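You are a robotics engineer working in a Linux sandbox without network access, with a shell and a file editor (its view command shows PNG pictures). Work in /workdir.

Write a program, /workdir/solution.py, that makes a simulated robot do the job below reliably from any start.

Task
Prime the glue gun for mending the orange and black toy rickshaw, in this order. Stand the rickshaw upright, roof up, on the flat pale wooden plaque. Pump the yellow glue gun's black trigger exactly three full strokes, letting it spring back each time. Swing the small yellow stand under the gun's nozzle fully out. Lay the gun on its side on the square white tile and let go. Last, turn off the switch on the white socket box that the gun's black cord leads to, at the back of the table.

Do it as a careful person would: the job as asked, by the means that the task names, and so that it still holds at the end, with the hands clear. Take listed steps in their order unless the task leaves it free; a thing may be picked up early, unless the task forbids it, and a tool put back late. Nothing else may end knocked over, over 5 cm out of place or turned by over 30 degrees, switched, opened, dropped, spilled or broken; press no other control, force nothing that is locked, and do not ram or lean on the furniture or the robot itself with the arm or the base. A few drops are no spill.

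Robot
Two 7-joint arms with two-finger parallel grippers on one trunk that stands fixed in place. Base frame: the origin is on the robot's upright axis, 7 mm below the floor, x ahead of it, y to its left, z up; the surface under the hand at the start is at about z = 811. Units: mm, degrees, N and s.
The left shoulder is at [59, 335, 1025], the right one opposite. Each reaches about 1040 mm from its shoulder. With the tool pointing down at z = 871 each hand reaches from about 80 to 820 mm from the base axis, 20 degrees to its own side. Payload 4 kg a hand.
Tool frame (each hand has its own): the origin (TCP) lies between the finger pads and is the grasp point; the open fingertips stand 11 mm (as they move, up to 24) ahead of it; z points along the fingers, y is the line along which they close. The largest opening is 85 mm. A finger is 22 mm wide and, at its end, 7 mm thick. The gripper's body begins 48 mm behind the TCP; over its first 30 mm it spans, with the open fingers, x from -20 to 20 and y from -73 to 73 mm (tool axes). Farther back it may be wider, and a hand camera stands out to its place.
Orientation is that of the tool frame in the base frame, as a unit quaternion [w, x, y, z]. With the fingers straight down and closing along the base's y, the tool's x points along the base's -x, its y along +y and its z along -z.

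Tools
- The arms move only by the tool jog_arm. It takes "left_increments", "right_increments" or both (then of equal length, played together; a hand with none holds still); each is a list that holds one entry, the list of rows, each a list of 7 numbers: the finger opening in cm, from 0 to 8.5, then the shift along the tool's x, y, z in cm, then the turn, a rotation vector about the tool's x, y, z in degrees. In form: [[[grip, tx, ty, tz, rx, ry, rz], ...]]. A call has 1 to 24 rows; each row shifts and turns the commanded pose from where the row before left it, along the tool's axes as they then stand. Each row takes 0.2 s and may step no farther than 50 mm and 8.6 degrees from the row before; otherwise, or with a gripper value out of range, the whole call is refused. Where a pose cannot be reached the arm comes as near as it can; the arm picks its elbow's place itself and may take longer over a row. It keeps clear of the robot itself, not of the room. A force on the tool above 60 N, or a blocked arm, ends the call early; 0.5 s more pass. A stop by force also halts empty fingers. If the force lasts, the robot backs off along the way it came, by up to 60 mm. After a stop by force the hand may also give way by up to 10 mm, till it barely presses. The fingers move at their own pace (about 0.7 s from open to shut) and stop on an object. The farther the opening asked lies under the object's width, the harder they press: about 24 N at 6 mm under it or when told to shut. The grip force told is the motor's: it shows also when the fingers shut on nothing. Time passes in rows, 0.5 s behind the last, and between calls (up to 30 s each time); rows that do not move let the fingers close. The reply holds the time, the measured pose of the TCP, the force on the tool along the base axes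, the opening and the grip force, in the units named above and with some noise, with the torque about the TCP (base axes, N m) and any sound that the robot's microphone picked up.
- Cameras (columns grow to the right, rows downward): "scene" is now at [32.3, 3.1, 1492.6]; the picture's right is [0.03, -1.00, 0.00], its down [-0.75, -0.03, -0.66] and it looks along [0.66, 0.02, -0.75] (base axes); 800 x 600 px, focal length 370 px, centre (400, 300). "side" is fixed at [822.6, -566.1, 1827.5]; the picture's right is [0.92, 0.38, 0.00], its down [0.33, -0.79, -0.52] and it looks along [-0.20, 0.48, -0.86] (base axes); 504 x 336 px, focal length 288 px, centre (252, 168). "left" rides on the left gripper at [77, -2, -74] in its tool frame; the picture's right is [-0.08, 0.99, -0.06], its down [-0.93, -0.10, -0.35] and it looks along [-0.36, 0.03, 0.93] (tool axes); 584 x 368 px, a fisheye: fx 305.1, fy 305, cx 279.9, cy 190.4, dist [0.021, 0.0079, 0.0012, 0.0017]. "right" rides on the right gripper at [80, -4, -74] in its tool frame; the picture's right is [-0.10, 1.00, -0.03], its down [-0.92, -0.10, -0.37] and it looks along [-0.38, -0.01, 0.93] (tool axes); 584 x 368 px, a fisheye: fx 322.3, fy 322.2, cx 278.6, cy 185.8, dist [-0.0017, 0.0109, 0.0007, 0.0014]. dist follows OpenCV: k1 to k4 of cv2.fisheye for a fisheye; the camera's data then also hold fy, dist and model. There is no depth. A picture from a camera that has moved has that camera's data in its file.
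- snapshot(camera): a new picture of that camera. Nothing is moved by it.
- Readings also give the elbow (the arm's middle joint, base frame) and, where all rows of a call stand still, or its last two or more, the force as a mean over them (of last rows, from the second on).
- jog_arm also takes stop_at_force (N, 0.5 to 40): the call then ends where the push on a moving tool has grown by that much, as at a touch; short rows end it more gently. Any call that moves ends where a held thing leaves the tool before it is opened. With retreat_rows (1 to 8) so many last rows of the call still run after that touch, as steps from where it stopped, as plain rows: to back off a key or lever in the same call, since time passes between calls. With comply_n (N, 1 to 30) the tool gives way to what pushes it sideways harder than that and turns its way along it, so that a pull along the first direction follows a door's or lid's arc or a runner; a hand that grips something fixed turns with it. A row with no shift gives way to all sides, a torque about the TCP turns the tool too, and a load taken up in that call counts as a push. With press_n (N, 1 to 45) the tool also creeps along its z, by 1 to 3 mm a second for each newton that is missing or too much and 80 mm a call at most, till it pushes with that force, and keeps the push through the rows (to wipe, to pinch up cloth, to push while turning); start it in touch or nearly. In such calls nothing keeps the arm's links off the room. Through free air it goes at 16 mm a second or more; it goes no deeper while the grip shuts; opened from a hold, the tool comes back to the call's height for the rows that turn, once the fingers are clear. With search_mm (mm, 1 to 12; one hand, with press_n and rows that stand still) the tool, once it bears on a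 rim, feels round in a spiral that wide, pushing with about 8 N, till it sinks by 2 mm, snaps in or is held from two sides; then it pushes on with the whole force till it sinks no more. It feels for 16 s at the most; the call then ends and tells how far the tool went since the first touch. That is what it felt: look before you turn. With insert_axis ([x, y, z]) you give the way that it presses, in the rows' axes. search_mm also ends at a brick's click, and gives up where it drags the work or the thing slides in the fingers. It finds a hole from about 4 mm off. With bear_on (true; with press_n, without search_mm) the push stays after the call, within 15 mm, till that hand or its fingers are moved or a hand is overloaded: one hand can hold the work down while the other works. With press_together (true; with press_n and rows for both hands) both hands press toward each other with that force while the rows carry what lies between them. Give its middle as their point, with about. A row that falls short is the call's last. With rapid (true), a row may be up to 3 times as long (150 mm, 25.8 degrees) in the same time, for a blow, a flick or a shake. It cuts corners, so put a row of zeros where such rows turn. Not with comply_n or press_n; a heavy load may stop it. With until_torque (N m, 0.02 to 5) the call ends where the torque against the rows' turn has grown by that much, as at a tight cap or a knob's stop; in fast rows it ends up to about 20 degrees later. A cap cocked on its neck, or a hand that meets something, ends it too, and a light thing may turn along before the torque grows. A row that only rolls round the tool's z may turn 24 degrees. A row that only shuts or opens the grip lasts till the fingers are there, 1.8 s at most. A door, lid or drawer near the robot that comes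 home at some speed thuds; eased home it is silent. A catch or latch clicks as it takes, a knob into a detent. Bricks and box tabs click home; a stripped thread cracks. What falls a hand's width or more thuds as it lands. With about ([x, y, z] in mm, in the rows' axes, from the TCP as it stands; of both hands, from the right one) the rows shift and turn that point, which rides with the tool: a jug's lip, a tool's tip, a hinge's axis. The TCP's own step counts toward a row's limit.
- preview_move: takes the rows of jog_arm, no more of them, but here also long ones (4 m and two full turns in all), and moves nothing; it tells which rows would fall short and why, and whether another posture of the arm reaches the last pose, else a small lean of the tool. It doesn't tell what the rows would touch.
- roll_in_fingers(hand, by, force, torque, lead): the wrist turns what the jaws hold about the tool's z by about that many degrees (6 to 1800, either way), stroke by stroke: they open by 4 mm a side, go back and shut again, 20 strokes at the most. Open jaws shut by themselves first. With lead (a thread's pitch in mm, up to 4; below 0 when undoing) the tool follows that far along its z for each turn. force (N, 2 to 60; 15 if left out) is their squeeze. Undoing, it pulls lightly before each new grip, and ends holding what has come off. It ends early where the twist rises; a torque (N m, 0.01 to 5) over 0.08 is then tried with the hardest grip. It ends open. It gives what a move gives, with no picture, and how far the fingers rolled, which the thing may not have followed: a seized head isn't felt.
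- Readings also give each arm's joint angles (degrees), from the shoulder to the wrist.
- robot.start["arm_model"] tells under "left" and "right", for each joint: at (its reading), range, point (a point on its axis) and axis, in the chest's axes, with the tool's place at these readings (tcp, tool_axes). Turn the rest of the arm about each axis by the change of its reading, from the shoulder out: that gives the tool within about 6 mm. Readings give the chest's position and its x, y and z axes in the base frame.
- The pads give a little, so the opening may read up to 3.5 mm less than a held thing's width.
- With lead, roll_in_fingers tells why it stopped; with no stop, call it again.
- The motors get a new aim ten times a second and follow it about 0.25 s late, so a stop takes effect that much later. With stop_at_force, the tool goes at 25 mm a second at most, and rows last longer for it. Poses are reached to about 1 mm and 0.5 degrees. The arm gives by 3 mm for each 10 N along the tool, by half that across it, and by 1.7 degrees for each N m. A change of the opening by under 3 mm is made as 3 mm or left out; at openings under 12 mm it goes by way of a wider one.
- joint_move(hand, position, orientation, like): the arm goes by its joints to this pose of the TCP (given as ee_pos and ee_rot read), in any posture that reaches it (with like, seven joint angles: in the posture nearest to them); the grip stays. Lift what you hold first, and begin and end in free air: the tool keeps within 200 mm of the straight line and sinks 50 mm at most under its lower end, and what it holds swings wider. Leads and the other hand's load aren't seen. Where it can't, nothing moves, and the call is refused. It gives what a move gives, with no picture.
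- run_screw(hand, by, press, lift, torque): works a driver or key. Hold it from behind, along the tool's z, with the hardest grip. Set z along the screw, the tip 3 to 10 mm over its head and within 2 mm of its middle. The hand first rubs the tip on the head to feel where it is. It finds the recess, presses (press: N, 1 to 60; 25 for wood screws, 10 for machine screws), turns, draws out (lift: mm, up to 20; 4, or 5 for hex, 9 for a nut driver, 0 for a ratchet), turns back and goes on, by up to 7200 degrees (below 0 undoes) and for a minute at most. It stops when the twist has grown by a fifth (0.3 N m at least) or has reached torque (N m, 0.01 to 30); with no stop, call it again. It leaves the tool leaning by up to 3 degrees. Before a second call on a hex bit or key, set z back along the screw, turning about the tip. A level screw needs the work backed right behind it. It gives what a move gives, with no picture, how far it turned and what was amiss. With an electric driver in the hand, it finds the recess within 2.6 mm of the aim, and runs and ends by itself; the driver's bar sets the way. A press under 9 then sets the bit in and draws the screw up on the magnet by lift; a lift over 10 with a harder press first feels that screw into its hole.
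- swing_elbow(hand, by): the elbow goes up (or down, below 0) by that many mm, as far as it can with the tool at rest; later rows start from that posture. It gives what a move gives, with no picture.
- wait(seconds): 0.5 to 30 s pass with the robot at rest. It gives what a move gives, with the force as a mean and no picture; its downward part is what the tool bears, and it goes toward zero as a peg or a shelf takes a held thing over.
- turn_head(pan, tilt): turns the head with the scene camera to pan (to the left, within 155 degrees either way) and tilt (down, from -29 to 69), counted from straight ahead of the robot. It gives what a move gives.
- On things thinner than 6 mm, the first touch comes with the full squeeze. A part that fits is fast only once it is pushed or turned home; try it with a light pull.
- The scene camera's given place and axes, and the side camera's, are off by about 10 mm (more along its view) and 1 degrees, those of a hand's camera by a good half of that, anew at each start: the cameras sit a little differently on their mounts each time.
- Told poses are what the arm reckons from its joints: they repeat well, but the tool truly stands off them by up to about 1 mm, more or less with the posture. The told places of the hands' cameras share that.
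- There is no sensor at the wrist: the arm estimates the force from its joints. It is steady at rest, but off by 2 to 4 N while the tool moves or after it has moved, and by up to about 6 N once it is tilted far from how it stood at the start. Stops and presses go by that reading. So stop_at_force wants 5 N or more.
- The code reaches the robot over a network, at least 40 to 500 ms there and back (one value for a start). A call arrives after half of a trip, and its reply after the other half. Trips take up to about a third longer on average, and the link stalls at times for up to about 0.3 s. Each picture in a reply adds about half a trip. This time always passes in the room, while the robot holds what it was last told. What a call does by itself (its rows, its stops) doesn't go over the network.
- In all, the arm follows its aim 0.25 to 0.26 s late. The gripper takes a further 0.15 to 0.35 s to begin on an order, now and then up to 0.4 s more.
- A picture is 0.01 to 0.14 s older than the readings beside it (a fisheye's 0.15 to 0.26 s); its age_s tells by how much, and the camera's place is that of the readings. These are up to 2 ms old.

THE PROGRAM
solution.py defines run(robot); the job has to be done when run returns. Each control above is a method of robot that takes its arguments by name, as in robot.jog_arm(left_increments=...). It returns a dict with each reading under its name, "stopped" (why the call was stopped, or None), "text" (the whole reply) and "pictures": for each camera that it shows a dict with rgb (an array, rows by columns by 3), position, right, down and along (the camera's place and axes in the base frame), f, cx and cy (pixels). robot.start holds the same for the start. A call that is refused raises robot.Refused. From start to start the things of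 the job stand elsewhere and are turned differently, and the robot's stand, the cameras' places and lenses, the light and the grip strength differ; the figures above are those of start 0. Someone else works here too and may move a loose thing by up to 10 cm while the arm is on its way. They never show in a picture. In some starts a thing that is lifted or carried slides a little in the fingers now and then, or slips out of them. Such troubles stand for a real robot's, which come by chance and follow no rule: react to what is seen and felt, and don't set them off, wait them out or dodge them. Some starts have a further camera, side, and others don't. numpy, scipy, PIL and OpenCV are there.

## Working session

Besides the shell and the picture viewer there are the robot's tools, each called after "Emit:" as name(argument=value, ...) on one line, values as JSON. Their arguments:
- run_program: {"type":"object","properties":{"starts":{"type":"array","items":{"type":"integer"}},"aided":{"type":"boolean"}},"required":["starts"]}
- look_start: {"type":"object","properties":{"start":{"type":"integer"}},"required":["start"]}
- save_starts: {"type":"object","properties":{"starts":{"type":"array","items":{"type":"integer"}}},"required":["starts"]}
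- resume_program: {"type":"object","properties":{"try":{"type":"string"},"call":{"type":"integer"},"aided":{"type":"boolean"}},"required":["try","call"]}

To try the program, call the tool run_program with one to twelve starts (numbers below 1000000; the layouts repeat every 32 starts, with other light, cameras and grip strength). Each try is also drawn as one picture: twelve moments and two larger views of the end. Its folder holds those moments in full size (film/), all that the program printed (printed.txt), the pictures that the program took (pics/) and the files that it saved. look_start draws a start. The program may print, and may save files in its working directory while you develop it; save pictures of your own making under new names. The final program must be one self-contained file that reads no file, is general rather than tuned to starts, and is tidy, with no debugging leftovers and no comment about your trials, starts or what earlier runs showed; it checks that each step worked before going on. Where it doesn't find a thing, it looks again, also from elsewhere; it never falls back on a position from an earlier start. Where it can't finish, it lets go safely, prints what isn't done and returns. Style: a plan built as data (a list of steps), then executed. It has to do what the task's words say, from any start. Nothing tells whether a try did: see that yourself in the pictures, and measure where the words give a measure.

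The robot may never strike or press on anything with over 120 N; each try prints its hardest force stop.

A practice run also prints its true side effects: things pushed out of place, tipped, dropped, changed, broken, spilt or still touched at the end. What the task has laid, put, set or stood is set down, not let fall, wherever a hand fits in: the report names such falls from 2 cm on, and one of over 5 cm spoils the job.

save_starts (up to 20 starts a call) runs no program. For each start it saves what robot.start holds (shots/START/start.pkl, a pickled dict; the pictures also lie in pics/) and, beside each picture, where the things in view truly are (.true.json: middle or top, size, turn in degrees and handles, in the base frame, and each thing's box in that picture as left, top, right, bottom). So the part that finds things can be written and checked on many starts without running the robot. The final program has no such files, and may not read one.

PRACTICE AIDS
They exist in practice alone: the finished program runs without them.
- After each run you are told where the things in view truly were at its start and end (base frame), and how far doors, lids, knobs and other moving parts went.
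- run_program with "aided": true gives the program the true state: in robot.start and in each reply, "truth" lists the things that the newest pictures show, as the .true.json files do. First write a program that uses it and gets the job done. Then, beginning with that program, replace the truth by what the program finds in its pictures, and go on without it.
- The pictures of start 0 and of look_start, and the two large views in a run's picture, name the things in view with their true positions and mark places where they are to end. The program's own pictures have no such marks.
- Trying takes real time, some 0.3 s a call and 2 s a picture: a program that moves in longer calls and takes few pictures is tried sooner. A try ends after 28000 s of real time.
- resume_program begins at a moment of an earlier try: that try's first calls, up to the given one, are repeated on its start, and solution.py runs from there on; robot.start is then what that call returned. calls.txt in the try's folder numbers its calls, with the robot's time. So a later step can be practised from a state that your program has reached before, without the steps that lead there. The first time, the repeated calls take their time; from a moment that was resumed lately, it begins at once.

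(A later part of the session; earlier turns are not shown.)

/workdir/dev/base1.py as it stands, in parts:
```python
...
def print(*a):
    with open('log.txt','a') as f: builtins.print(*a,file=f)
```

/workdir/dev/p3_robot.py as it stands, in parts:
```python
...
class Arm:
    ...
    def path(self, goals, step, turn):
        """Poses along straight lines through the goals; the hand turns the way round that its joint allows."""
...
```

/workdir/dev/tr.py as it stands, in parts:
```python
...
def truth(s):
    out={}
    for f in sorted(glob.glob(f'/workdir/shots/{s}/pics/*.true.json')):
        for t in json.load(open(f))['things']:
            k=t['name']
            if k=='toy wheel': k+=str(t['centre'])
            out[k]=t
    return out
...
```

```bash
cd /workdir && cat dev/p4_job.py
```

```text
# ---------------------------------------------------------------- where the hands go

HOVER = 130        # the hand looks from this far before it goes in
CLEARANCE = 14     # of a carried thing over what it is to be set on
TRIGGER_SPAN = 76.5  # from the back of the handle to the front of the released trigger
TRIGGER_TRAVEL = 15
HELD_YAW = -85     # of the held gun: the nozzle points to the free hand


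def rickshaw_grasp(arm, toy):
    """Across the hood, leaning along the toy as far as the reach asks for; None if that is not enough."""
    choices = []
    for heading, pitch, swivel, roll in product((0, 180), range(0, 56, 5), (0, -12, 12), (0, -8, 8)):
        along = 10 if heading and pitch > 25 else -22
        grasp = Pose(toy.at([along, 0, 16]), rot_z(swivel) @ toy.R @ rot([roll, 0, 0]) @ tool_axes(heading, pitch, heading))
        choices.append((pitch / 10 + abs(swivel) / 3 + abs(roll) / 2 + heading / 180, grasp, grasp))
    return arm.easiest(choices)


def barrel_grasp(arm, gun):
    grasps = {pitch: Pose(gun.at([18, -52, 12]), gun.R @ tool_axes(0, pitch, 0)) for pitch in range(0, 46, 3)}
    return arm.easiest((pitch, grasp, grasp) for pitch, grasp in grasps.items())


def handle_grasp(arm, gun):
    grasp = Pose(gun.at([-61.5, 6, 0]), gun.R @ tool_axes(-73)).backed(14)
    return arm.easiest([(0, grasp, grasp)])


def trigger_grasp(arm, gun):
    """One finger behind the handle and one in front of the trigger."""
    grasp = Pose(gun.at([-40, -14, 0]), gun.R @ tool_axes(-90)).backed(6)
    return arm.easiest([(0, grasp, grasp)])


def stand_push(gun, angle):
    """Shut fingers against the end of the stand when it points at that angle, leaning away from the other hand."""
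    tips = gun.at(STAND_PIVOT) + gun.R @ rot_z(angle) @ [21 * gun.k + 11, -11, -8]
    return Pose(tips, gun.R @ tool_axes(angle, 20, 180)).backed(fingertip(0))


def rocker_push(arm, socket):
    """The lower edge of the shut fingers on the OFF end of the rocker."""
    choices = []
    for lean in range(40, 62, 3):
        axes = tool_axes(socket.yaw, lean, socket.yaw)
        push = Pose(socket.at([-14, 0, 8.5]) - axes @ [-11, 0, fingertip(0)], axes)
        choices.append((lean, push, push))
    return arm.easiest(choices)


def tilt(pose):
    return between(pose.R[:, 2], UP)


# ---------------------------------------------------------------- the job

class Job:
    def __init__(self, robot):
        self.body = Body(robot)
        self.hand, self.helper = self.body.left, self.body.right
        self.table = None   # a place on the table top, with the size factor of the things
        self.places = {}    # where each thing was last known to be
        self.held = None    # the thing in the hand
        self.bench = None   # a free place on the table, behind the gun's saucer
        self.strokes = 0

    # -------- seeing

    def survey(self):
        """Find the gun, then measure the cameras and the table from views around it."""
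        for overview in self.body.overviews():
            zones = (Pose(np.array([700.0, 50.0, 780.0]), np.eye(3), k) for k in (0.95, 0.83, 1.08))
            gun = next(filter(None, (locate([overview], GUN, zone, 550, 0.08) for zone in zones)), None)
            if gun:
                break
        require(gun, "the glue gun is not in sight")
        middle = overview.eye + (gun.at([0, 100, -GUN.rest]) - overview.eye) * 0.93 / gun.k
        self.body.headroom = middle[2] + 170
        views, anchors = [overview], []
        for arm in self.body.arms:
            views += [arm.view(middle + [0, 50 * side, 0], 310 if side else 280, 75 * side, 15 if side else 35)
                      for side in (arm.sign, 0, -arm.sign)]
            anchors += finger_anchor(views[-3:], arm.pose)
            arm.park()
        level = calibrate(views, middle, anchors)
        self.body.headroom = level + 170
        zone = Pose(at_height(middle, level), np.eye(3), 0.93 * (overview.eye[2] - level) / (overview.eye[2] - middle[2]))
        gun = require(locate(views, GUN, zone, 300, 0.05), "the views of the glue gun do not agree")
        self.table = replace(zone, k=gun.k)
        self.places[GUN] = gun
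        self.bench = at_height(gun.at([-150, -20, 0]), level)
        note("SURVEY guess", middle[2], "level", level, "k", gun.k, off_truth(GUN, gun), self.body.mounts)  # DEV

    def all_in_sight(self):
        return all(self.seek(shape) for shape in (RICKSHAW, PLAQUE, TILE))

    def sweep(self, shape):
        """Views in which to search for a thing, with the middle and half width of what they cover."""
        for view in self.body.overviews():
            yield view, self.table.p, 750
        spots = [self.bench + offset for offset in ([-130, -80, 0], [0, 350, 0], [330, -450, 0], [-130, 200, 0], [330, 400, 0])]
        for spot in ([self.places[shape].p] if shape in self.places else []) + spots:
            arm = self.body.nearer_arm(spot)
            yield arm.view(spot, 450), spot, 350
            arm.park()

    def seek(self, shape):
        """Search the whole table for a thing."""
        for view, middle, half in self.sweep(shape):
            pose = locate([view], shape, replace(self.table, p=at_height(middle, self.table.p[2])), half)
            if pose:
                self.places[shape] = pose
                note("SEEK", shape.name, off_truth(shape, pose))  # DEV
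                return pose
        raise Trouble(f"the {shape.name} is not in sight")

    def follow(self, shape, views, under=None):
        """Find a thing again in new views, at or near its last place; None if it is not there."""
        if under:
            views = [copy(view) for view in views]
            for view in views:
                view.hide([self.places[under].at(part) for parts in under.layers.values() for part in parts])
        last = self.places[shape]
        pose, agreement = fit(views, shape, last, slack=(8, 8) if shape is self.held else None)
        note("FOLLOW", shape.name, agreement, off_truth(shape, pose))  # DEV
        if agreement < 0.72:
            found = locate(views, shape, replace(self.table, p=at_height(last.p, self.table.p[2])), 260)
            pose = found or (pose if agreement > 0.55 else None)
            note("  ->", pose and off_truth(shape, pose))  # DEV
        if pose:
            self.places[shape] = pose
        return pose

    def glance(self):
        return [self.hand.look(), self.body.overview()]

    # -------- handling

    def reach_for(self, shape, grasp_of, opening):
        """Bring the open fingers round a thing, following it if it is moved meanwhile."""
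        for _ in range(6):
            aim = require(grasp_of(self.hand, self.places[shape]), f"the {shape.name} is out of reach")
            self.hand.travel(self.hand.within_reach(aim.backed(HOVER)), opening)
            pose = self.follow(shape, self.glance())
            if not pose:
                self.seek(shape)
                continue
            grasp = require(grasp_of(self.hand, pose), f"the {shape.name} is out of reach")
            if length(grasp.p - aim.p) > 25 or length(rotvec(aim.R.T @ grasp.R)) > 20:
                continue
            self.hand.move(grasp.backed(50), step=25)
            if not self.stayed(shape, pose):
                continue
            self.hand.feel(grasp, 9)
            if length(self.hand.pose.p - grasp.p) < 4:
                return grasp
            self.hand.back_off(60)
        raise Trouble(f"the fingers did not get round the {shape.name}")

    def stayed(self, shape, pose):
        now = self.follow(shape, [self.hand.look()])
        return now is not None and length((now.p - pose.p)[:2]) < 4 and abs(wrap(now.yaw - pose.yaw)) < 4

    def pick_up(self, shape, grasp_of, width):
        width *= self.table.k
        self.reach_for(shape, grasp_of, width + 22)
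        self.hand.set_grip(width - 16, 3)
        self.held, self.width, self.taken_from = shape, width, self.places[shape]
        require(abs(self.hand.width - width) < 9, f"the fingers missed the {shape.name}")

    def hand_for(self, goal):
        """The hand's pose that puts the held thing at the goal."""
        return self.hand.pose.carried(self.places[self.held], goal)

    def carry(self, *goals):
        start = self.hand.pose
        try:
            self.hand.move(*[self.hand_for(goal) for goal in goals], step=18, turn=6)
        finally:
            self.places[self.held] = self.places[self.held].carried(start, self.hand.pose)
        require(self.has_hold(), f"the {self.held.name} slipped out of the fingers")

    def has_hold(self):
        return self.held is not None and self.hand.width > self.width - 12

    def set_down(self, level):
        """Lower the held thing till it bears on what is at that level, and let go."""
        start = self.hand.pose
        drop = self.held.lowest(self.places[self.held]) - level
        if self.has_hold() and not self.hand.feel(start.shifted(-max(0, drop - 6) * UP), 8):
            self.hand.feel(start.shifted(-(drop + 4) * UP), 6, step=1.2)
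        self.places[self.held] = self.places[self.held].carried(start, self.hand.pose)
        self.held = None
        self.hand.set_grip(self.width + 20)
        self.hand.back_off(HOVER)

    def put_on(self, support, goal_on):
        """Carry the held thing over a support, looking again till it is right above its goal, and set it down."""
        views = self.glance()
        for _ in range(5):
            pose = require(self.follow(self.held, views), f"the {self.held.name} is not seen in the hand")
            base = require(self.follow(support, views, under=self.held), f"the {support.name} is not in sight")
            top = base.at([0, 0, support.rest])
            goal = goal_on(replace(base, p=top)).shifted(CLEARANCE * UP)
            if length((goal.p - pose.p)[:2]) < 5 and length(rotvec(pose.R.T @ goal.R)) < 10:
                return self.set_down(top[2])
            self.carry(replace(pose, p=at_height(pose.p, max(pose.p[2], goal.p[2]))), goal)
            views = self.glance()
        raise Trouble(f"the {self.held.name} does not come to rest over the {support.name}")

    def let_go(self):
        """Free both hands safely, whatever they were doing."""
        for arm in (self.helper, self.hand):
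            with suppress(Trouble):
                if arm is self.hand and self.held:
                    self.set_down(self.table.p[2])
                elif arm.pose.p[2] < self.body.headroom - 60:
                    arm.set_grip(arm.width + 20 if arm is self.hand else arm.grip)
                    arm.back_off(80)
                if arm is self.helper:
                    arm.park()

    # -------- the rickshaw

    def stand_rickshaw(self):
        self.pick_up(RICKSHAW, rickshaw_grasp, 52)
        self.carry(self.places[RICKSHAW].shifted((2 * PLAQUE.rest + CLEARANCE) * UP))
        self.put_on(PLAQUE, self.rickshaw_goal)

    def rickshaw_goal(self, top):
        goals = [RICKSHAW.resting(top.p, top.yaw + turn, top.p[2], top.k) for turn in range(0, 360, 15)]
        choices = [(abs(wrap(goal.yaw - top.yaw, 180)) / 15 + abs(wrap(goal.yaw - self.places[RICKSHAW].yaw)) / 45,
                    self.hand_for(goal), goal) for goal in goals]
        return require(self.hand.easiest(choices), "the plaque is out of reach")

    def rickshaw_stands(self):
        views = self.glance()
        toy, plaque = self.follow(RICKSHAW, views), self.follow(PLAQUE, views, under=RICKSHAW)
        return bool(toy and plaque) and tilt(toy) < 15 and length((toy.p - plaque.p)[:2]) < 18

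    # -------- the trigger

    def pump_trigger(self):
        if not trigger_grasp(self.hand, self.places[GUN]):
            self.fetch_gun()
        k = self.table.k
        opening = min(WIDE_OPEN, TRIGGER_SPAN * k + 9)
        self.reach_for(GUN, trigger_grasp, opening)
        while self.strokes < 3:
            self.stroke(opening, (TRIGGER_SPAN - TRIGGER_TRAVEL) * k)
        self.hand.back_off(HOVER)

    def fetch_gun(self):
        """Lay the gun down nearer, where the hand can come at the trigger from above."""
        self.pick_up(GUN, barrel_grasp, 45)
        gun = self.places[GUN]
        choices = []
        for back, side in product(range(100, 300, 10), range(-40, 130, 20)):
            goal = GUN.resting(gun.at([-back, side, 0]), gun.yaw, self.table.p[2], gun.k)
            rim = goal.at(np.concatenate(GUN.layers["yellow"]))
            crowding = sum(max(0, 100 - np.linalg.norm(rim - self.places[other].p, axis=1).min()) for other in (TILE, PLAQUE))
            grasp = trigger_grasp(self.hand, goal.shifted(15 * gun.R[:, 0]))
            if grasp:
                choices.append((np.hypot(back, side) + 3 * crowding, grasp, goal))
        goal = require(self.hand.easiest(choices), "there is no place for the glue gun within reach")
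        self.carry(gun.shifted(18 * UP), gun.shifted(18 * UP - 80 * toward(gun.yaw)), goal.shifted(CLEARANCE * UP))
        self.set_down(self.table.p[2])

    def stroke(self, opening, pressed):
        """Squeeze and release. The hand shifts as the jaws move, so that the rear finger stays where it is."""
        rest = require(trigger_grasp(self.hand, self.places[GUN]), "the glue gun is out of reach")
        shift = rest.R[:, 1] * TRIGGER_TRAVEL * self.table.k / 2
        rise = fingertip(pressed) - fingertip(opening)
        self.hand.play([rest.shifted(along * shift).backed(up * rise)
                        for along, up in ((0.1, 0.2), (0.4, 0.7), (0.8, 1), (1, 1))], grip=pressed - 35)
        for _ in range(6):
            width = self.hand.width
            self.body.call("wait", seconds=1.5)
            if width - self.hand.width < 0.3 and self.hand.width < pressed + 3:
                break
        full = -8 < self.hand.width - pressed < 3
        self.strokes += full
        note("STROKE", self.strokes, self.hand.width / self.table.k, self.hand.reading("grip_force"), self.hand.reading("ft_force"))  # DEV
        self.hand.play([rest.shifted(along * shift).backed(up * rise)
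                        for along, up in ((0.9, 1), (0.5, 1), (0, 0.6), (0, 0))], grip=opening)
        require(full, "the trigger did not go all the way in")
        for _ in range(4):
            self.body.call("wait", seconds=1.5)
            view = self.hand.look()
            if trigger_is_out(view, require(self.follow(GUN, [view]), "the glue gun is gone from the fingers")):
                return
        raise Trouble("the trigger did not spring back")

    def trigger_pumped(self):
        return self.strokes == 3

    # -------- the stand

    def hold_gun(self):
        if self.held is not GUN:
            self.pick_up(GUN, handle_grasp, 38)
            self.carry(self.places[GUN].shifted(22 * UP))

    def swing_stand(self):
        self.hold_gun()
        gun = self.places[GUN]
        middle = np.array([-19, -37, 0])
        over_bench = self.bench + 40 * UP
        self.carry(*[Pose(over_bench - gun.k * rot_z(yaw) @ middle, rot_z(yaw), gun.k) for yaw in (gun.yaw, HELD_YAW)])
        self.helper.travel(stand_push(self.places[GUN], 35).backed(110), 0)
        angle = self.see_stand()
        gun = self.places[GUN]
        self.helper.move(stand_push(gun, angle - 22).backed(35))
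        require(not self.helper.feel(stand_push(gun, angle - 22), 9), "the fingers met something beside the stand")
        self.helper.play([stand_push(gun, a) for a in np.linspace(angle - 18, STAND_OUT - 1, 24)], stop_at_force=35)
        end = self.helper.pose
        self.helper.move(end.shifted(6 * end.R[:, 1]), end.shifted(6 * end.R[:, 1]).backed(110), step=20)

    def see_stand(self):
        views = [self.helper.look(), self.hand.look()]
        require(self.has_hold(), "the glue gun slipped out of the fingers")
        gun = require(self.follow(GUN, views), "the glue gun is not seen in the hand")
        note("STAND", stand_angle(views[0], gun))  # DEV
        return require(stand_angle(views[0], gun), "the stand is not in sight")

    def stand_is_out(self):
        return self.see_stand() > STAND_OUT - 9

    # -------- the tile

    def lay_gun(self):
        self.helper.park()
        self.hold_gun()
        self.put_on(TILE, self.gun_goal)

    def gun_goal(self, top):
        goals = {turn: Pose(top.p - top.k * rot_z(HELD_YAW + turn) @ [-15, -24, -16], rot_z(HELD_YAW + turn), top.k)
                 for turn in range(0, 91, 15)}
        return require(self.hand.easiest((turn, self.hand_for(goal), goal) for turn, goal in goals.items()),
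                       "the tile is out of reach")

    def gun_lies(self):
        views = self.glance()
        gun, tile = self.follow(GUN, views), self.follow(TILE, views, under=GUN)
        return bool(gun and tile) and tilt(gun) < 15 and length((gun.at([-15, -24, 0]) - tile.p)[:2]) < 18

    # -------- the switch

    def turn_off(self):
        arm = self.body.nearer_arm(self.seek(SOCKET).p)
        socket = self.see_socket(arm, (420, 280, 190))
        push = require(rocker_push(arm, socket), "the switch is out of reach")
        arm.set_grip(0)
        arm.move(push.shifted(35 * UP).backed(20), push.shifted(14 * UP), step=20)
        arm.feel(push.shifted(-3 * UP), 6, step=2)
        for force in range(8, 45, 6):
            stopped = arm.play([arm.pose] * 6, press_n=force, insert_axis=(-UP @ push.R).tolist())
            if stopped or self.body.heard("click"):
                break
        arm.play(arm.path([arm.pose.shifted((force + 30) * UP)], 15, 5))

    def see_socket(self, arm, distances):
        views = []
        for distance in distances:
            views.insert(0, arm.view(self.places[SOCKET].at([0, 30, 0]), distance, lean=40))
            socket, agreement = fit_switch(views[:2], self.places[SOCKET])
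            note("SOCKET", agreement, off_truth(SOCKET, socket))  # DEV
            require(agreement > 0.55, "the switch is not where it seemed to be")
            self.places[SOCKET] = socket
        return socket

    def lamp_is_dark(self):
        socket = self.places[SOCKET]
        view = self.body.nearer_arm(socket.p).view(socket.at([0, 30, 0]), 220, lean=40)
        lit, dark = (fit_switch([view], socket, state)[1] for state in (True, False))
        note("LAMP", lit, dark)  # DEV
        return dark > max(lit, 0.4)


# ---------------------------------------------------------------- the plan

@dataclass
class Step:
    name: str
    act: Callable
    check: Callable
    tries: int


PLAN = [
    Step("find the things on the table", Job.survey, Job.all_in_sight, 2),
    Step("stand the rickshaw on the plaque", Job.stand_rickshaw, Job.rickshaw_stands, 6),
    Step("pump the trigger three full strokes", Job.pump_trigger, Job.trigger_pumped, 5),
    Step("swing the stand fully out", Job.swing_stand, Job.stand_is_out, 6),
    Step("lay the glue gun on the tile", Job.lay_gun, Job.gun_lies, 6),
    Step("turn off the switch on the socket box", Job.turn_off, Job.lamp_is_dark, 4),
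]


def carry_out(job, step):
    for _ in range(step.tries):
        note("=====", step.name)  # DEV
        try:
            step.act(job)
            if step.check(job):
                return True
            print(f"{step.name}: the check failed")
        except Trouble as trouble:
            print(f"{step.name}: {trouble}")
            note("TROUBLE", trouble)  # DEV
            job.let_go()
    return False


def run(robot):
    job = Job(robot)
    remaining = list(PLAN)
    try:
        while remaining and carry_out(job, remaining[0]):
            remaining.pop(0)
    finally:
        job.let_go()
        for arm in job.body.arms:
            with suppress(Trouble):
                arm.park()
        print("Not done: " + "; ".join(step.name for step in remaining) if remaining else "All steps done.")
```

```bash
cd /workdir && cat dev/devlib.py dev/devnotes.py dev/build.py dev/lg.sh dev/x_sw.py dev/x_trig.py dev/x_cord.py dev/saucer.py dev/tr.py dev/mont.py; ls runs shots
```

```text
import sys,glob,pickle,time,os
sys.path.insert(0,'/workdir/dev')
import numpy as np, cv2
np.set_printoptions(precision=1,suppress=True,linewidth=170)
from mont import mont
from cam import grid
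VERB=[False]
def note(*a):
    if VERB[0]: print('   ',*a)
for f in sorted(glob.glob('/workdir/dev/p[0-9]_*.py')): exec(compile(open(f).read(),f,'exec'))
def survey(d,cal=True):
    D=pickle.load(open(d+'/shots.pkl','rb'))
    M={c:np.zeros(6) for c in('left','right','scene','side')}
    tz=None
    if cal: M,tz=pickle.load(open(d+'/cal.pkl','rb'))
    V=[]
    for s in D['shots']:
        v=View(s['cam'],s,M[s['cam']]); v.tag=s['tag']; v.hand=s['hand']; v.width=s['width']; V.append(v)
    return V,D['truth'],M,tz
def true_gun(T):
    g=T['glue gun']; ex=unit(-np.array(T['glue gun trigger']['axis'])); ez=np.array(T['glue gun stand']['axis']); ez=unit(ez-ex*(ex@ez))
    return Pose(np.array(g['centre']),np.c_[ex,np.cross(ez,ex),ez],g['size'][0]/223)
def rectv(v,P,xr,yr,res,z=0,g=True,step=10):
    xs=np.arange(xr[0],xr[1],1/res); ys=np.arange(yr[1],yr[0],-1/res); X,Y=np.meshgrid(xs,ys)
    im,seen=v.sample(v.rgb,P.at(np.stack([X,Y,X*0+z],-1))); im=im[...,::-1].copy(); im[~seen]//=2
    return grid(im,xr,yr,res,step) if g else im
def tipz_(w): return 11+np.sqrt(57.15**2-(w/2-4.9)**2)-43.04
def gripper_(w):
    t=tipz_(w); h=w/2; out=[]
    for s in(1,-1):
        out.append(np.r_[box((-13,13),(h-2,h+9),[t+1]),box((-15,15),(h-2,h+24),[t-45])]*[1,s,1])
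        out.append(np.r_[box((-20,20),(h-4,h+32),[t-40]),box((-22,22),(0,max(45,h+34)),[-70])]*[1,s,1])
    return out
def mask(v):
    if v.hand is None: return
    H=Pose(*v.hand); m=np.zeros(v.hidden.shape,np.uint8)
    for part in gripper_(v.width): cv2.fillConvexPoly(m,cv2.convexHull(v.project(H.at(part)).astype(np.int32)),1)
    v.hidden=m>0
NAMES={'glue gun':'glue gun','rickshaw':'toy rickshaw','plaque':'wooden plaque','tile':'ceramic tile'}

import json
from PIL import Image
def run_views(d):
    d='/workdir/runs/'+d; recs=[]
    with open(d+'/views.pkl','rb') as f:
        while True:
            try: recs.append(pickle.load(f))
            except EOFError: break
    files=[p for p in sorted(glob.glob(d+'/pics/*.png'),key=lambda p:int(os.path.basename(p).split('_')[0])) if not os.path.basename(p).startswith('000_')]
    assert len(files)==len(recs),(len(files),len(recs))
    V=[]
    for p,r in zip(files,recs):
        j=json.load(open(p[:-4]+'.json')); j['rgb']=np.array(Image.open(p).convert('RGB'))
        v=View(r['camera'],j,r['mount']); v.t=r['t']; v.truth=r['truth']; v.file=p
        v.hidden=np.unpackbits(r['hidden'])[:v.hidden.size].reshape(v.hidden.shape)>0; V.append(v)
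    for v in V: v.mount=[w.mount for w in V if w.camera==v.camera][-1]
    return V
def run_table(d):
    import re
    l=[x for x in open('/workdir/runs/'+d+'/log.txt') if 'SURVEY' in x][-1]
    m=re.search(r'level ([\d.]+) k ([\d.]+) \[\s*([-\d.]+)\s+([-\d.]+)',l); z,k,x,y=map(float,m.groups())
    return Pose(np.array([x,y+100,z]),np.eye(3),k)


import pickle as _pickle
np.set_printoptions(precision=1, suppress=True, linewidth=200)
_D = {"t": 0, "truth": {}, "n": 0}
_NAMES = {"glue gun": "glue gun", "rickshaw": "toy rickshaw", "plaque": "wooden plaque", "tile": "ceramic tile"}
def note(*a):
    with open("log.txt", "a") as f:
        print(f"{_D['t']:6.1f}", *[round(float(x), 2) if isinstance(x, (float, np.floating)) else x for x in a], file=f)
def note_reply(r):
    _D["t"] = r.get("time", _D["t"]) or _D["t"]
    for t in r.get("truth") or []:
        old = _D["truth"].get(t["name"])
        if old and t["name"] in _NAMES.values() and length(np.array(old["centre"]) - t["centre"]) > 4:
            note("      TRUE", t["name"], t["centre"], t.get("yaw"), t.get("tilt"))
        if old and "now" in t and abs(old["now"] - t["now"]) > 0.5: note("      TRUE", t["name"], t["now"])
        _D["truth"][t["name"]] = t
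    for l in (r.get("text") or "").split("\n"):
        if l.startswith("heard"): note("     ", l)
def note_move(arm, goal, stopped):
    p = arm.pose; h, l = heading_and_lean(p.R)
    note("  mv", arm.side[0], p.p.round(), "h", round(h), "l", round(length(l)), "err", round(length(p.p - goal.p), 1), round(length(rotvec(p.R.T @ goal.R)), 1),
         "F", arm.reading("ft_force"), "w", arm.width, float(arm.reading("grip_force")), "q", [round(x) for x in arm.reading("joint angles")[[3, 5, 6]]], stopped or "")
def note_view(body, view):
    view.n = _D["n"]; _D["n"] += 1
    with open("views.pkl", "ab") as f:
        _pickle.dump(dict(camera=view.camera, mount=view.mount.copy(), hidden=np.packbits(view.hidden), t=_D["t"], truth={k: v for k, v in _D["truth"].items() if "gun" in k or "socket" in k or k in _NAMES.values()}), f)
    note("  view", view.n, view.camera)
def off_truth(shape, pose):
    T = _D["truth"]
    out = f"{pose.p} yaw {pose.yaw:.1f} tilt {between(pose.R[:, 2], UP):.1f}"
    try:
        if shape is SOCKET:
            t = T["socket switch"]; return out + f" ERR {pose.p - t['pivot'] + 2 * UP} {wrap(pose.yaw - azimuth(t['axis']) + 90):.1f}"
        t = T[_NAMES[shape.name]]
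        out += f" ERR {pose.p - t['centre']} {wrap(pose.yaw - t['yaw'], shape.period):.1f}"
        if shape is GUN: out += f" {between(pose.R[:, 2], T['glue gun stand']['axis']):.1f} k {pose.k * 223 / t['size'][0]:.3f}"
    except KeyError:
        pass
    return out
import glob,sys
final='final' in sys.argv
src=''.join(open(f).read() for f in sorted(glob.glob('/workdir/dev/p[0-9]_*.py')))
if final: src=''.join(l for l in src.splitlines(True) if not l.rstrip().endswith('# DEV'))
else:
    src+=open('/workdir/dev/devnotes.py').read()
    for extra in sys.argv[1:]: src+='\n'+open(extra).read()
compile(src,'solution.py','exec')
open('/workdir/solution.py','w').write(src); print('built','final' if final else 'dev',len(src.splitlines()),'lines')
#!/bin/bash
# compact log: no moves and views
for d in "$@"; do echo "## $d"; grep -v -e ' view ' -e ' mv ' -e 'TRUE toy r' -e 'TRUE glue gun \[' /workdir/runs/$d/log.txt | sed 's/ {.*//; s/  */ /g' | cut -c1-150; done
def run(robot):
    body=Body(robot); note_reply(robot.start); arm=body.right
    t=_D['truth']['socket switch']; k=0.915
    socket=Pose(np.array(t['pivot'])+1.5*UP,rot_z(azimuth(t['axis'])-90),k)
    axes=tool_axes(socket.yaw,40,socket.yaw)
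    def edge(): return socket.local(arm.pose.at([-11,0,fingertip(0)]))
    def rec(tag): note('RES',tag,'sw',_D['truth']['socket switch']['now'],'edge',edge(),'F',arm.reading('ft_force'),body.readings['stopped'])
    def at(x,z=8.5): return Pose(socket.at([x,0,z])-axes@[-11,0,fingertip(0)],axes)
    arm.move(at(-15).shifted(45*UP).backed(20),grip=0); arm.set_grip(0)
    for x,mode in ((-15.5,'press'),(-15.5,'stage'),(-12.5,'press'),(-18.5,'press'),(-21,'press')):
        push=at(x)
        arm.move(push.shifted(12*UP),step=15)
        arm.feel(push.shifted(-2*UP),6,step=2); rec(f'{x} touch')
        if mode=='press':
            for f in (10,20,30,42):
                arm.play([arm.pose]*6,press_n=f,insert_axis=[float(v) for v in unit(socket.R@[-0.25,0,-1])@arm.pose.R]); rec(f'  press {f}')
                if 'click' in body.readings['text']: break
        else:
            for i in range(5):
                s=arm.feel(arm.pose.shifted(socket.R@[-2.3,0,-9]),40,step=2); rec('  stage')
                if s or 'click' in body.readings['text']: break
        arm.play(arm.path([push.shifted(40*UP)],20,5)); rec('  up')
        arm.play(arm.path([push.shifted(40*UP)],20,5))
        if _D['truth']['socket switch']['now']<0:
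            arm.play(arm.path([at(15).shifted(40*UP),at(15).shifted(10*UP)],15,5))
            arm.feel(at(15).shifted(-2*UP),6,step=2)
            arm.play([arm.pose]*8,press_n=30,insert_axis=[float(v) for v in unit(socket.R@[0.25,0,-1])@arm.pose.R]); rec('  back on')
            arm.play(arm.path([at(15).shifted(40*UP)],20,5)); arm.play(arm.path([push.shifted(40*UP)],20,5))
def true_gun():
    T=_D['truth']; g=T['glue gun']; ex=unit(-np.array(T['glue gun trigger']['axis'])); ez=np.array(T['glue gun stand']['axis']); ez=unit(ez-ex*(ex@ez))
    return Pose(np.array(g['centre']),np.c_[ex,np.cross(ez,ex),ez],g['size'][0]/223)
def run(robot):
    body=Body(robot); note_reply(robot.start); hand=body.left; body.headroom=900
    def rec(tag):
        body.right.look()
        T=_D['truth']; g=T['glue gun']
        note('RES',tag,T['glue gun trigger']['now'],'w',hand.width,float(hand.reading('grip_force')),'gun',g['centre'],g['yaw'],g['tilt'],'s',T.get('clay saucer',{}).get('centre')[:2],hand.reading('ft_force')[2])
    gun=true_gun(); k=gun.k; y=-14; back=5
    body.right.move(Pose(np.array([560,-260,930.]),tool_axes(70,85,70)),Pose(np.array([590,-190,885.]),tool_axes(70,85,70)))
    rec('start')
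    opening=min(85,76.5*k+9); pressed=61.5*k; span=76.5*k
    rest=Pose(gun.at([-39,y,0]),gun.R@tool_axes(-90)).backed(back)
    for mode in range(3):
        hand.move(rest,grip=opening)
        pinch=rest.shifted(3*rest.R[:,1]).backed(3)
        hand.play([pinch]*2,grip=span-8); rec('pinch')
        hand.play([pinch.backed(6),pinch.backed(11)]); rec('  lift')
        hand.set_grip(pressed-35); body.call('wait',seconds=1.0); rec('  sq')
        hand.set_grip(span-8); rec('  ease')
        hand.play([pinch.backed(6),pinch.backed(2)]); rec('  low')
        hand.set_grip(opening); rec('  open')
def true_gun():
    T=_D['truth']; g=T['glue gun']; ex=unit(-np.array(T['glue gun trigger']['axis'])); ez=np.array(T['glue gun stand']['axis']); ez=unit(ez-ex*(ex@ez))
    return Pose(np.array(g['centre']),np.c_[ex,np.cross(ez,ex),ez],g['size'][0]/223)
def run(robot):
    job=Job(robot); body=job.body; note_reply(robot.start); hand=job.hand; hand.grip=21.6
    body.right.move(Pose(np.array([420,-270,930.]),tool_axes(125,60,125))); body.right.look()
    job.held=GUN; job.width=37; job.places[GUN]=g0=true_gun(); k=g0.k
    yaw,lift=-85,16
    t0=np.array(_D['truth']['ceramic tile']['centre']); top=t0+3.5*UP
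    def G(yaw,p): return Pose(p-k*rot_z(yaw)@[-15,-24,-16],rot_z(yaw),k)
    here=at_height(g0.at([-15,-24,-16]),top[2]+lift)
    job.carry(G(yaw,here))
    for f,yaw,h in ((0.6,-100,lift),(0.8,-110,lift),(1,-110,lift),(1,-110,3)):
        job.carry(G(yaw,at_height(here+f*(top-here),top[2]+h))); job.glance(); body.right.look()
        note('RES',yaw,h,np.array(_D['truth']['ceramic tile']['centre'])-t0,_D['truth']['glue gun']['foot_top_z'],_D['truth']['glue gun']['tilt'],hand.reading('joint angles'))
exec(open('/workdir/dev/devlib.py').read())
A=[];B=[]
for d in sys.argv[1:]:
    V=run_views(d); S=[v for v in V if v.camera=='scene']; T=run_table(d)
    l=[x for x in open('/workdir/runs/'+d+'/log.txt') if 'SURVEY' in x][-1]; yaw=float(l.split('yaw')[1].split()[0])
    g=Pose(T.p+[0,-100,0],rot_z(yaw),T.k); P=Pose(g.at([83,-52,10]),rot_z(yaw-90))
    last=[v for v in S if between(v.axes[:,2],S[0].axes[:,2])<1][-1]
    for L,v in((A,S[0]),(B,last)):
        im=rectv(v,P,(-100,100),(-90,130),1,g=False); cv2.circle(im,(100,130),int(48*T.k),(0,255,0),1); cv2.putText(im,d,(2,215),0,0.45,(0,0,255),1); L.append(im)
mont(A+B,len(A),'/tmp/m.png')
import json,glob,sys,os,pickle
def truth(s):
    out={}
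    for f in sorted(glob.glob(f'/workdir/shots/{s}/pics/*.true.json')):
        for t in json.load(open(f))['things']:
            k=t['name']
            if k=='toy wheel': k+=str(t['centre'])
            out[k]=t
    return out
if __name__=='__main__':
  for s in range(20):
    T=truth(s)
    st=pickle.load(open(f'/workdir/shots/{s}/start.pkl','rb'))
    print('==',s,list(st['pictures']),st['left_ee_pos'],st['right_ee_pos'],st['head pan, tilt'])
    for k in ['toy rickshaw','wooden plaque','glue gun','ceramic tile']:
        t=T.get(k)
        print('  ',k,t and (t['centre'],t['size'],t['yaw'],t['tilt'],t['foot_top_z']))
    for k in ['glue gun trigger','glue gun stand','socket switch']:
        t=T.get(k)
        print('  ',k,t and [t.get(a) for a in('centre','handles','axis','pivot','now','shut_open')])
import sys,cv2,numpy as np
def mont(ims,cols,out,scale=1):
    ims=[cv2.imread(i) if isinstance(i,str) else i for i in ims]
    if scale!=1: ims=[cv2.resize(i,None,fx=scale,fy=scale,interpolation=cv2.INTER_CUBIC if scale>1 else cv2.INTER_AREA) for i in ims]
    h=max(i.shape[0] for i in ims); w=max(i.shape[1] for i in ims)
    rows=(len(ims)+cols-1)//cols
    M=np.zeros((rows*h,cols*w,3),np.uint8)
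    for k,i in enumerate(ims):
        if i.ndim==2: i=cv2.cvtColor(i,cv2.COLOR_GRAY2BGR)
        r,c=divmod(k,cols); M[r*h:r*h+i.shape[0],c*w:c*w+i.shape[1]]=i
    cv2.imwrite(out,M)
if __name__=='__main__':
    mont(sys.argv[4:],int(sys.argv[2]),sys.argv[1],float(sys.argv[3]))
runs:
003_start0
004_start0
005_start0
005_start1
005_start12
005_start32
005_start4
005_start7
006_start0
006_start1
006_start7
007_start10
007_start13
007_start17
007_start19
007_start2
007_start8
008_start0
008_start2
009_start0
009_start2
010_start2
011_start2
012_start2
013_start1
013_start3
013_start4
013_start5
013_start6
013_start7
014_start3
015_start3
016_start3
017_start3
018_start3
019_start3
020_start3

shots:
0
1
10
11
12
13
14
15
16
17
18
19
2
20
21
3
4
5
6
7
8
9
```

View /workdir/start0/pics/000_scene.png

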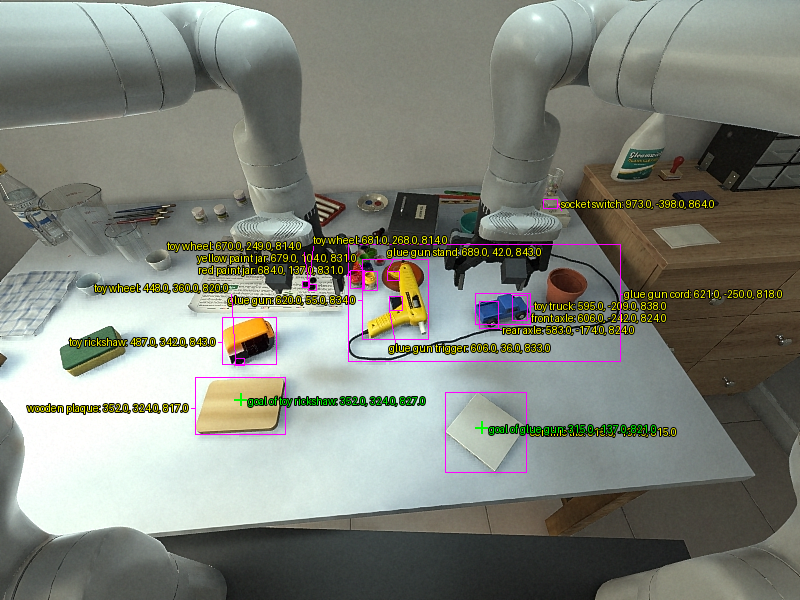

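```bash
cd /workdir && python3 - <<'E'
import sys; sys.path.insert(0,'dev')
from tr import truth
for s in range(22):
    T=truth(s); o=f'{s:2d}'
    for k in ['toy rickshaw','wooden plaque','glue gun','ceramic tile']:
        t=T.get(k)
        o+=' | '+(f"{t['centre'][0]:.0f},{t['centre'][1]:.0f},{t['centre'][2]:.0f} y{t['yaw']:.0f} t{t['tilt']:.0f}" if t else 'None')
    t=T.get('socket switch'); o+=' | '+(str(t['centre']) if t else '')
    g=T.get('glue gun'); o+=f" k {g['size'][0]/223:.2f}" if g else ''
    print(o)
E
dev/lg.sh 013_start4 | head -80
```

```text
 0 | 487,342,843 y-59 t5 | 352,324,817 y94 t0 | 620,55,834 y14 t7 | 315,-137,815 y-40 t0 | [973.0, -398.0, 864.0] k 1.00
 1 | 497,202,822 y-17 t5 | 254,268,797 y-2 t0 | 609,9,814 y4 t7 | 274,74,794 y96 t0 | [874.0, -495.0, 844.0] k 0.99
 2 | 618,374,755 y60 t5 | 448,299,732 y-15 t0 | 664,126,747 y1 t7 | 388,136,729 y128 t0 | [884.0, -349.0, 775.0] k 0.91
 3 | 498,342,818 y-108 t5 | 334,516,792 y-6 t0 | 615,16,809 y3 t7 | 269,-93,790 y-84 t0 | [878.0, -488.0, 839.0] k 0.99
 4 | 558,476,762 y89 t5 | 346,307,739 y89 t0 | 649,8,754 y1 t7 | 326,-189,736 y-173 t0 | [874.0, -469.0, 782.0] k 0.92
 5 | 492,347,760 y-47 t5 | 271,408,737 y0 t0 | 636,51,752 y11 t7 | 296,118,734 y166 t0 | [940.0, -377.0, 780.0] k 0.91
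 6 | 520,412,854 y114 t5 | 318,564,828 y139 t0 | 620,177,846 y11 t7 | 352,252,826 y-40 t0 | [959.0, -294.0, 876.0] k 1.01
 7 | 577,361,754 y-70 t5 | 344,249,730 y32 t0 | 614,10,746 y3 t7 | 309,-8,728 y79 t0 | [854.0, -449.0, 773.0] k 0.90
 8 | 927,282,775 y173 t5 | 696,343,752 y-4 t0 | 870,2,767 y-31 t7 | 527,53,749 y116 t0 | [806.0, -524.0, 795.0] k 0.92
 9 | 526,336,739 y-34 t5 | 444,536,717 y123 t0 | 630,163,732 y13 t7 | 375,-81,714 y55 t0 | [942.0, -240.0, 758.0] k 0.89
10 | 959,329,838 y-81 t5 | 829,427,813 y5 t0 | 882,14,829 y-31 t7 | 551,159,810 y109 t0 | [817.0, -551.0, 859.0] k 0.99
11 | 506,430,743 y89 t5 | 369,543,720 y-87 t0 | 618,109,735 y12 t7 | 309,71,718 y-170 t0 | [921.0, -305.0, 762.0] k 0.89
12 | 463,517,736 y-99 t5 | 319,190,713 y-117 t0 | 584,53,728 y7 t7 | 316,-13,711 y-147 t0 | [845.0, -374.0, 754.0] k 0.87
13 | 533,347,852 y-160 t5 | 289,631,826 y-96 t0 | 627,128,843 y10 t7 | 270,-111,823 y-14 t0 | [953.0, -352.0, 873.0] k 1.01
14 | 538,421,733 y-123 t5 | 355,335,711 y-11 t0 | 631,101,726 y9 t7 | 333,76,709 y-121 t0 | [905.0, -319.0, 752.0] k 0.87
15 | 542,315,754 y-141 t5 | 357,208,731 y-112 t0 | 651,58,746 y9 t7 | 415,-175,728 y-172 t0 | [939.0, -378.0, 774.0] k 0.91
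16 | 511,406,734 y179 t5 | 328,460,712 y123 t0 | 592,142,727 y10 t7 | 339,17,709 y102 t0 | [876.0, -278.0, 753.0] k 0.88
17 | 589,467,737 y36 t5 | 438,436,715 y-7 t0 | 655,61,730 y7 t7 | 425,148,712 y-29 t0 | [921.0, -369.0, 756.0] k 0.88
18 | 563,577,830 y-180 t5 | 327,486,804 y-68 t0 | 682,67,821 y4 t7 | 398,206,802 y83 t0 | [953.0, -440.0, 852.0] k 1.00
19 | 505,366,806 y137 t5 | 366,356,782 y78 t0 | 675,177,798 y5 t7 | 376,189,779 y43 t0 | [947.0, -309.0, 827.0] k 0.97
20 | 499,486,853 y3 t5 | 243,475,827 y32 t0 | 605,95,845 y9 t7 | 331,-108,825 y-141 t0 | [924.0, -394.0, 875.0] k 1.02
21 | 453,453,834 y78 t5 | 346,594,808 y-155 t0 | 587,187,825 y13 t7 | 258,-48,806 y148 t0 | [934.0, -263.0, 855.0] k 0.99
## 013_start4
 0.0 ===== find the things on the table
 11.9 locate glue gun scene [0.72, 0.13, 0.06, 0.08, 0.09, 0.02]
 25.2 anchor [ 9. -0.8 -12.3] 0.91
 41.4 anchor [ 5.1 -2.1 -0.3] 0.79
 45.9 calibrate 1495 1228 [202 447 535 442 432 492 440] 0.29
 45.9 locate glue gun scene [0.62, 0.12, 0.05, 0.06, 0.03, 0.01]
 45.9 SURVEY guess 718.16 level 734.05 k 0.91 [648.3 8.8 757.7] yaw 1.1 tilt 6.4 ERR [-0.7 0.8 3.7] 0.1 0.7 k 0.991
 45.9 locate rickshaw scene [0.76, 0.73, 0.09, 0.11, 0.23, 0.17]
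 45.9 SEEK rickshaw [560.4 473.9 760.7] yaw -95.3 tilt 2.5 ERR [ 2.4 -2.1 -1.3] 175.7
 45.9 locate plaque scene [0.91, 0.14, 0.17, 0.21, 0.04, 0.11]
 45.9 SEEK plaque [346.3 305.9 739.9] yaw 89.0 tilt 0.0 ERR [ 0.3 -1.1 0.9] 0.0
 45.9 locate tile scene [0.98, 0.28, 0.25, 0.27, 0.25, 0.24]
 45.9 SEEK tile [ 326.7 -189. 737.2] yaw 6.9 tilt 0.0 ERR [ 0.7 -0. 1.2] -0.1
 45.9 ===== stand the rickshaw on the plaque
 62.7 FOLLOW rickshaw 0.88 [557.8 471.3 765.5] yaw -91.4 tilt 3.5 ERR [-0.2 -4.7 3.5] 179.6
 64.7 FOLLOW rickshaw 0.9 [558.2 466.9 764.7] yaw -90.0 tilt 6.3 ERR [ 0.2 -9.1 2.7] -179.0
 66.3 FOLLOW rickshaw 0.94 [557.5 470.9 765.1] yaw -90.6 tilt 5.8 ERR [-0.5 -5.1 3.1] -179.6
 68.2 FOLLOW rickshaw 0.96 [557.7 470.3 765.7] yaw -90.3 tilt 7.0 ERR [-0.3 -5.7 3.7] -179.3
 74.4 FOLLOW rickshaw 0.86 [554.2 469.5 800.4] yaw -93.3 tilt 8.4 ERR [-3.8 -6.5 11.4] 176.7
 74.4 FOLLOW plaque 0.89 [345.9 306.1 740.1] yaw 89.1 tilt 0.0 ERR [-0.1 -0.9 1.1] 0.1
 78.8 FOLLOW rickshaw 0.77 [345.7 306.9 787.7] yaw -90.9 tilt 3.7 ERR [-0.3 -6.1 10.7] 176.1
 78.8 FOLLOW plaque 1.0 [346.3 308.5 741. ] yaw 89.0 tilt 0.1 ERR [0.3 1.5 2. ] 0.0
 83.6 FOLLOW rickshaw 0.9 [345.1 308.4 778. ] yaw -89.2 tilt 3.3 ERR [-0.9 -3.6 4. ] 179.8
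 83.6 FOLLOW plaque 0.99 [346.3 308.1 742.3] yaw 88.6 tilt 0.1 ERR [0.3 1.1 3.3] -0.4
 83.6 ===== pump the trigger three full strokes
 91.2 FOLLOW glue gun 0.95 [649.2 8.3 755.1] yaw 1.1 tilt 5.8 ERR [0.2 0.3 1.1] 0.1 1.4 k 0.991
 93.2 FOLLOW glue gun 0.97 [647.9 8.2 756.8] yaw 0.8 tilt 7.5 ERR [-1.1 0.2 2.8] -0.2 2.1 k 0.991
 98.4 TRUE glue gun trigger 13.6
 98.4 heard: click
 100.5 STROKE 1 62.76 53.0 [-0.9 -1.8 0. ]
 101.8 TRUE glue gun trigger -0.0
 103.9 FOLLOW glue gun 0.83 [644.1 9.4 753.2] yaw 1.1 tilt 6.6 ERR [-0.9 0.4 -0.8] 1.1 2.3 k 0.991
 105.9 TRUE glue gun trigger 13.6
 105.9 heard: click
 107.9 STROKE 2 62.76 52.5 [-0.2 -1.5 -2.3]
 109.3 TRUE glue gun trigger -0.0
 111.3 FOLLOW glue gun 0.88 [641. 10. 750.4] yaw -0.1 tilt 8.6 ERR [ 0. 0. -2.6] 0.9 5.9 k 0.991
 113.5 TRUE glue gun trigger 13.6
 113.5 heard: click
 115.5 STROKE 3 62.76 52.8 [-1.4 -3.6 -1. ]
 116.9 TRUE glue gun trigger -0.0
 119.0 FOLLOW glue gun 0.94 [637.4 10.4 750.7] yaw -2.0 tilt 8.2 ERR [-0.6 -0.6 -1.3] -0.0 5.0 k 0.991
 121.1 ===== swing the stand fully out
 122.4 FOLLOW glue gun 0.95 [637.3 10.2 753.5] yaw -2.8 tilt 4.2 ERR [-0.7 -0.8 1.5] -0.8 3.0 k 0.991
 124.1 FOLLOW glue gun 0.95 [636.7 9.9 755.2] yaw -2.5 tilt 4.6 ERR [-1.3 -1.1 3.2] -0.5 0.9 k 0.991
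 139.7 FOLLOW glue gun 0.85 [549. -26.9 774.7] yaw -83.7 tilt 0.7 ERR [-1. 0.1 2.7] 0.3 0.8 k 0.991
 139.7 STAND 62.0
 148.9 TRUE glue gun stand 80.0
 148.9 heard: click
 151.0 FOLLOW glue gun 0.89 [549.6 -26.9 773.8] yaw -83.5 tilt 1.2 ERR [-1.4 0.1 1.8] -0.5 0.7 k 0.991
 151.0 STAND 139.0
 151.0 ===== lay the glue gun on the tile
 154.9 FOLLOW glue gun 0.98 [549.5 -27.4 773.2] yaw -83.4 tilt 2.3 ERR [-1.5 0.6 1.2] -0.4 2.0 k 0.991
 154.9 FOLLOW tile 1.0 [ 326.7 -189.1 737.2] yaw 7.0 tilt 0.0 ERR [ 0.7 -0.1 1.2] -0.0
 159.3 FOLLOW glue gun 0.91 [ 351.1 -201. 767.4] yaw -84.4 tilt 2.9 ERR [-0.9 -0. -1.6] 0.6 4.7 k 0.991
 159.3 FOLLOW tile 1.0 [ 326.3 -189.3 737.1] yaw 6.1 tilt 0.0 ERR [ 0.3 -0.3 1.1] -0.9
 166.4 FOLLOW glue gun 0.94 [ 352.8 -200.3 753.4] yaw -84.0 tilt 4.7 ERR [-0.2 -0.3 1.4] -0.0 3.0 k 0.991
 166.4 FOLLOW tile 1.0 [ 327.6 -190.3 736.2] yaw 6.7 tilt 0.0 ERR [ 2.6 -1.3 0.2] -0.3
 166.4 ===== turn off the switch on the socket box
 171.7 locate socket box scene [0.39, 0.22, 0.23, 0.17, 0.12, 0.14]
 177.3 locate socket box scene [0.26, 0.16, 0.19, 0.1, 0.16, 0.02]
 183.0 locate socket box scene [0.86, 0.26, 0.09, 0.15, 0.17, 0.03]
 183.0 SEEK socket box [ 868. -460.1 781.9] yaw -6.2 tilt 0.0 ERR [-6. 8.9 4.9] 0.1
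 190.1 SOCKET 0.74 [ 872. -465.7 785.4] yaw -6.1 tilt 0.0 ERR [-2. 3.3 8.4] 0.2
 191.9 SOCKET 0.76 [ 871.6 -465.7 786.1] yaw -6.2 tilt 0.0 ERR [-2.4 3.3 9.1] 0.2
 193.3 SOCKET 0.77 [ 872.2 -466. 784. ] yaw -6.3 tilt 0.0 ERR [-1.8 3. 7. ] 0.1
 210.5 TRUE socket switch -10.0
 210.5 heard: click
 214.1 LAMP 0.56 0.77
```

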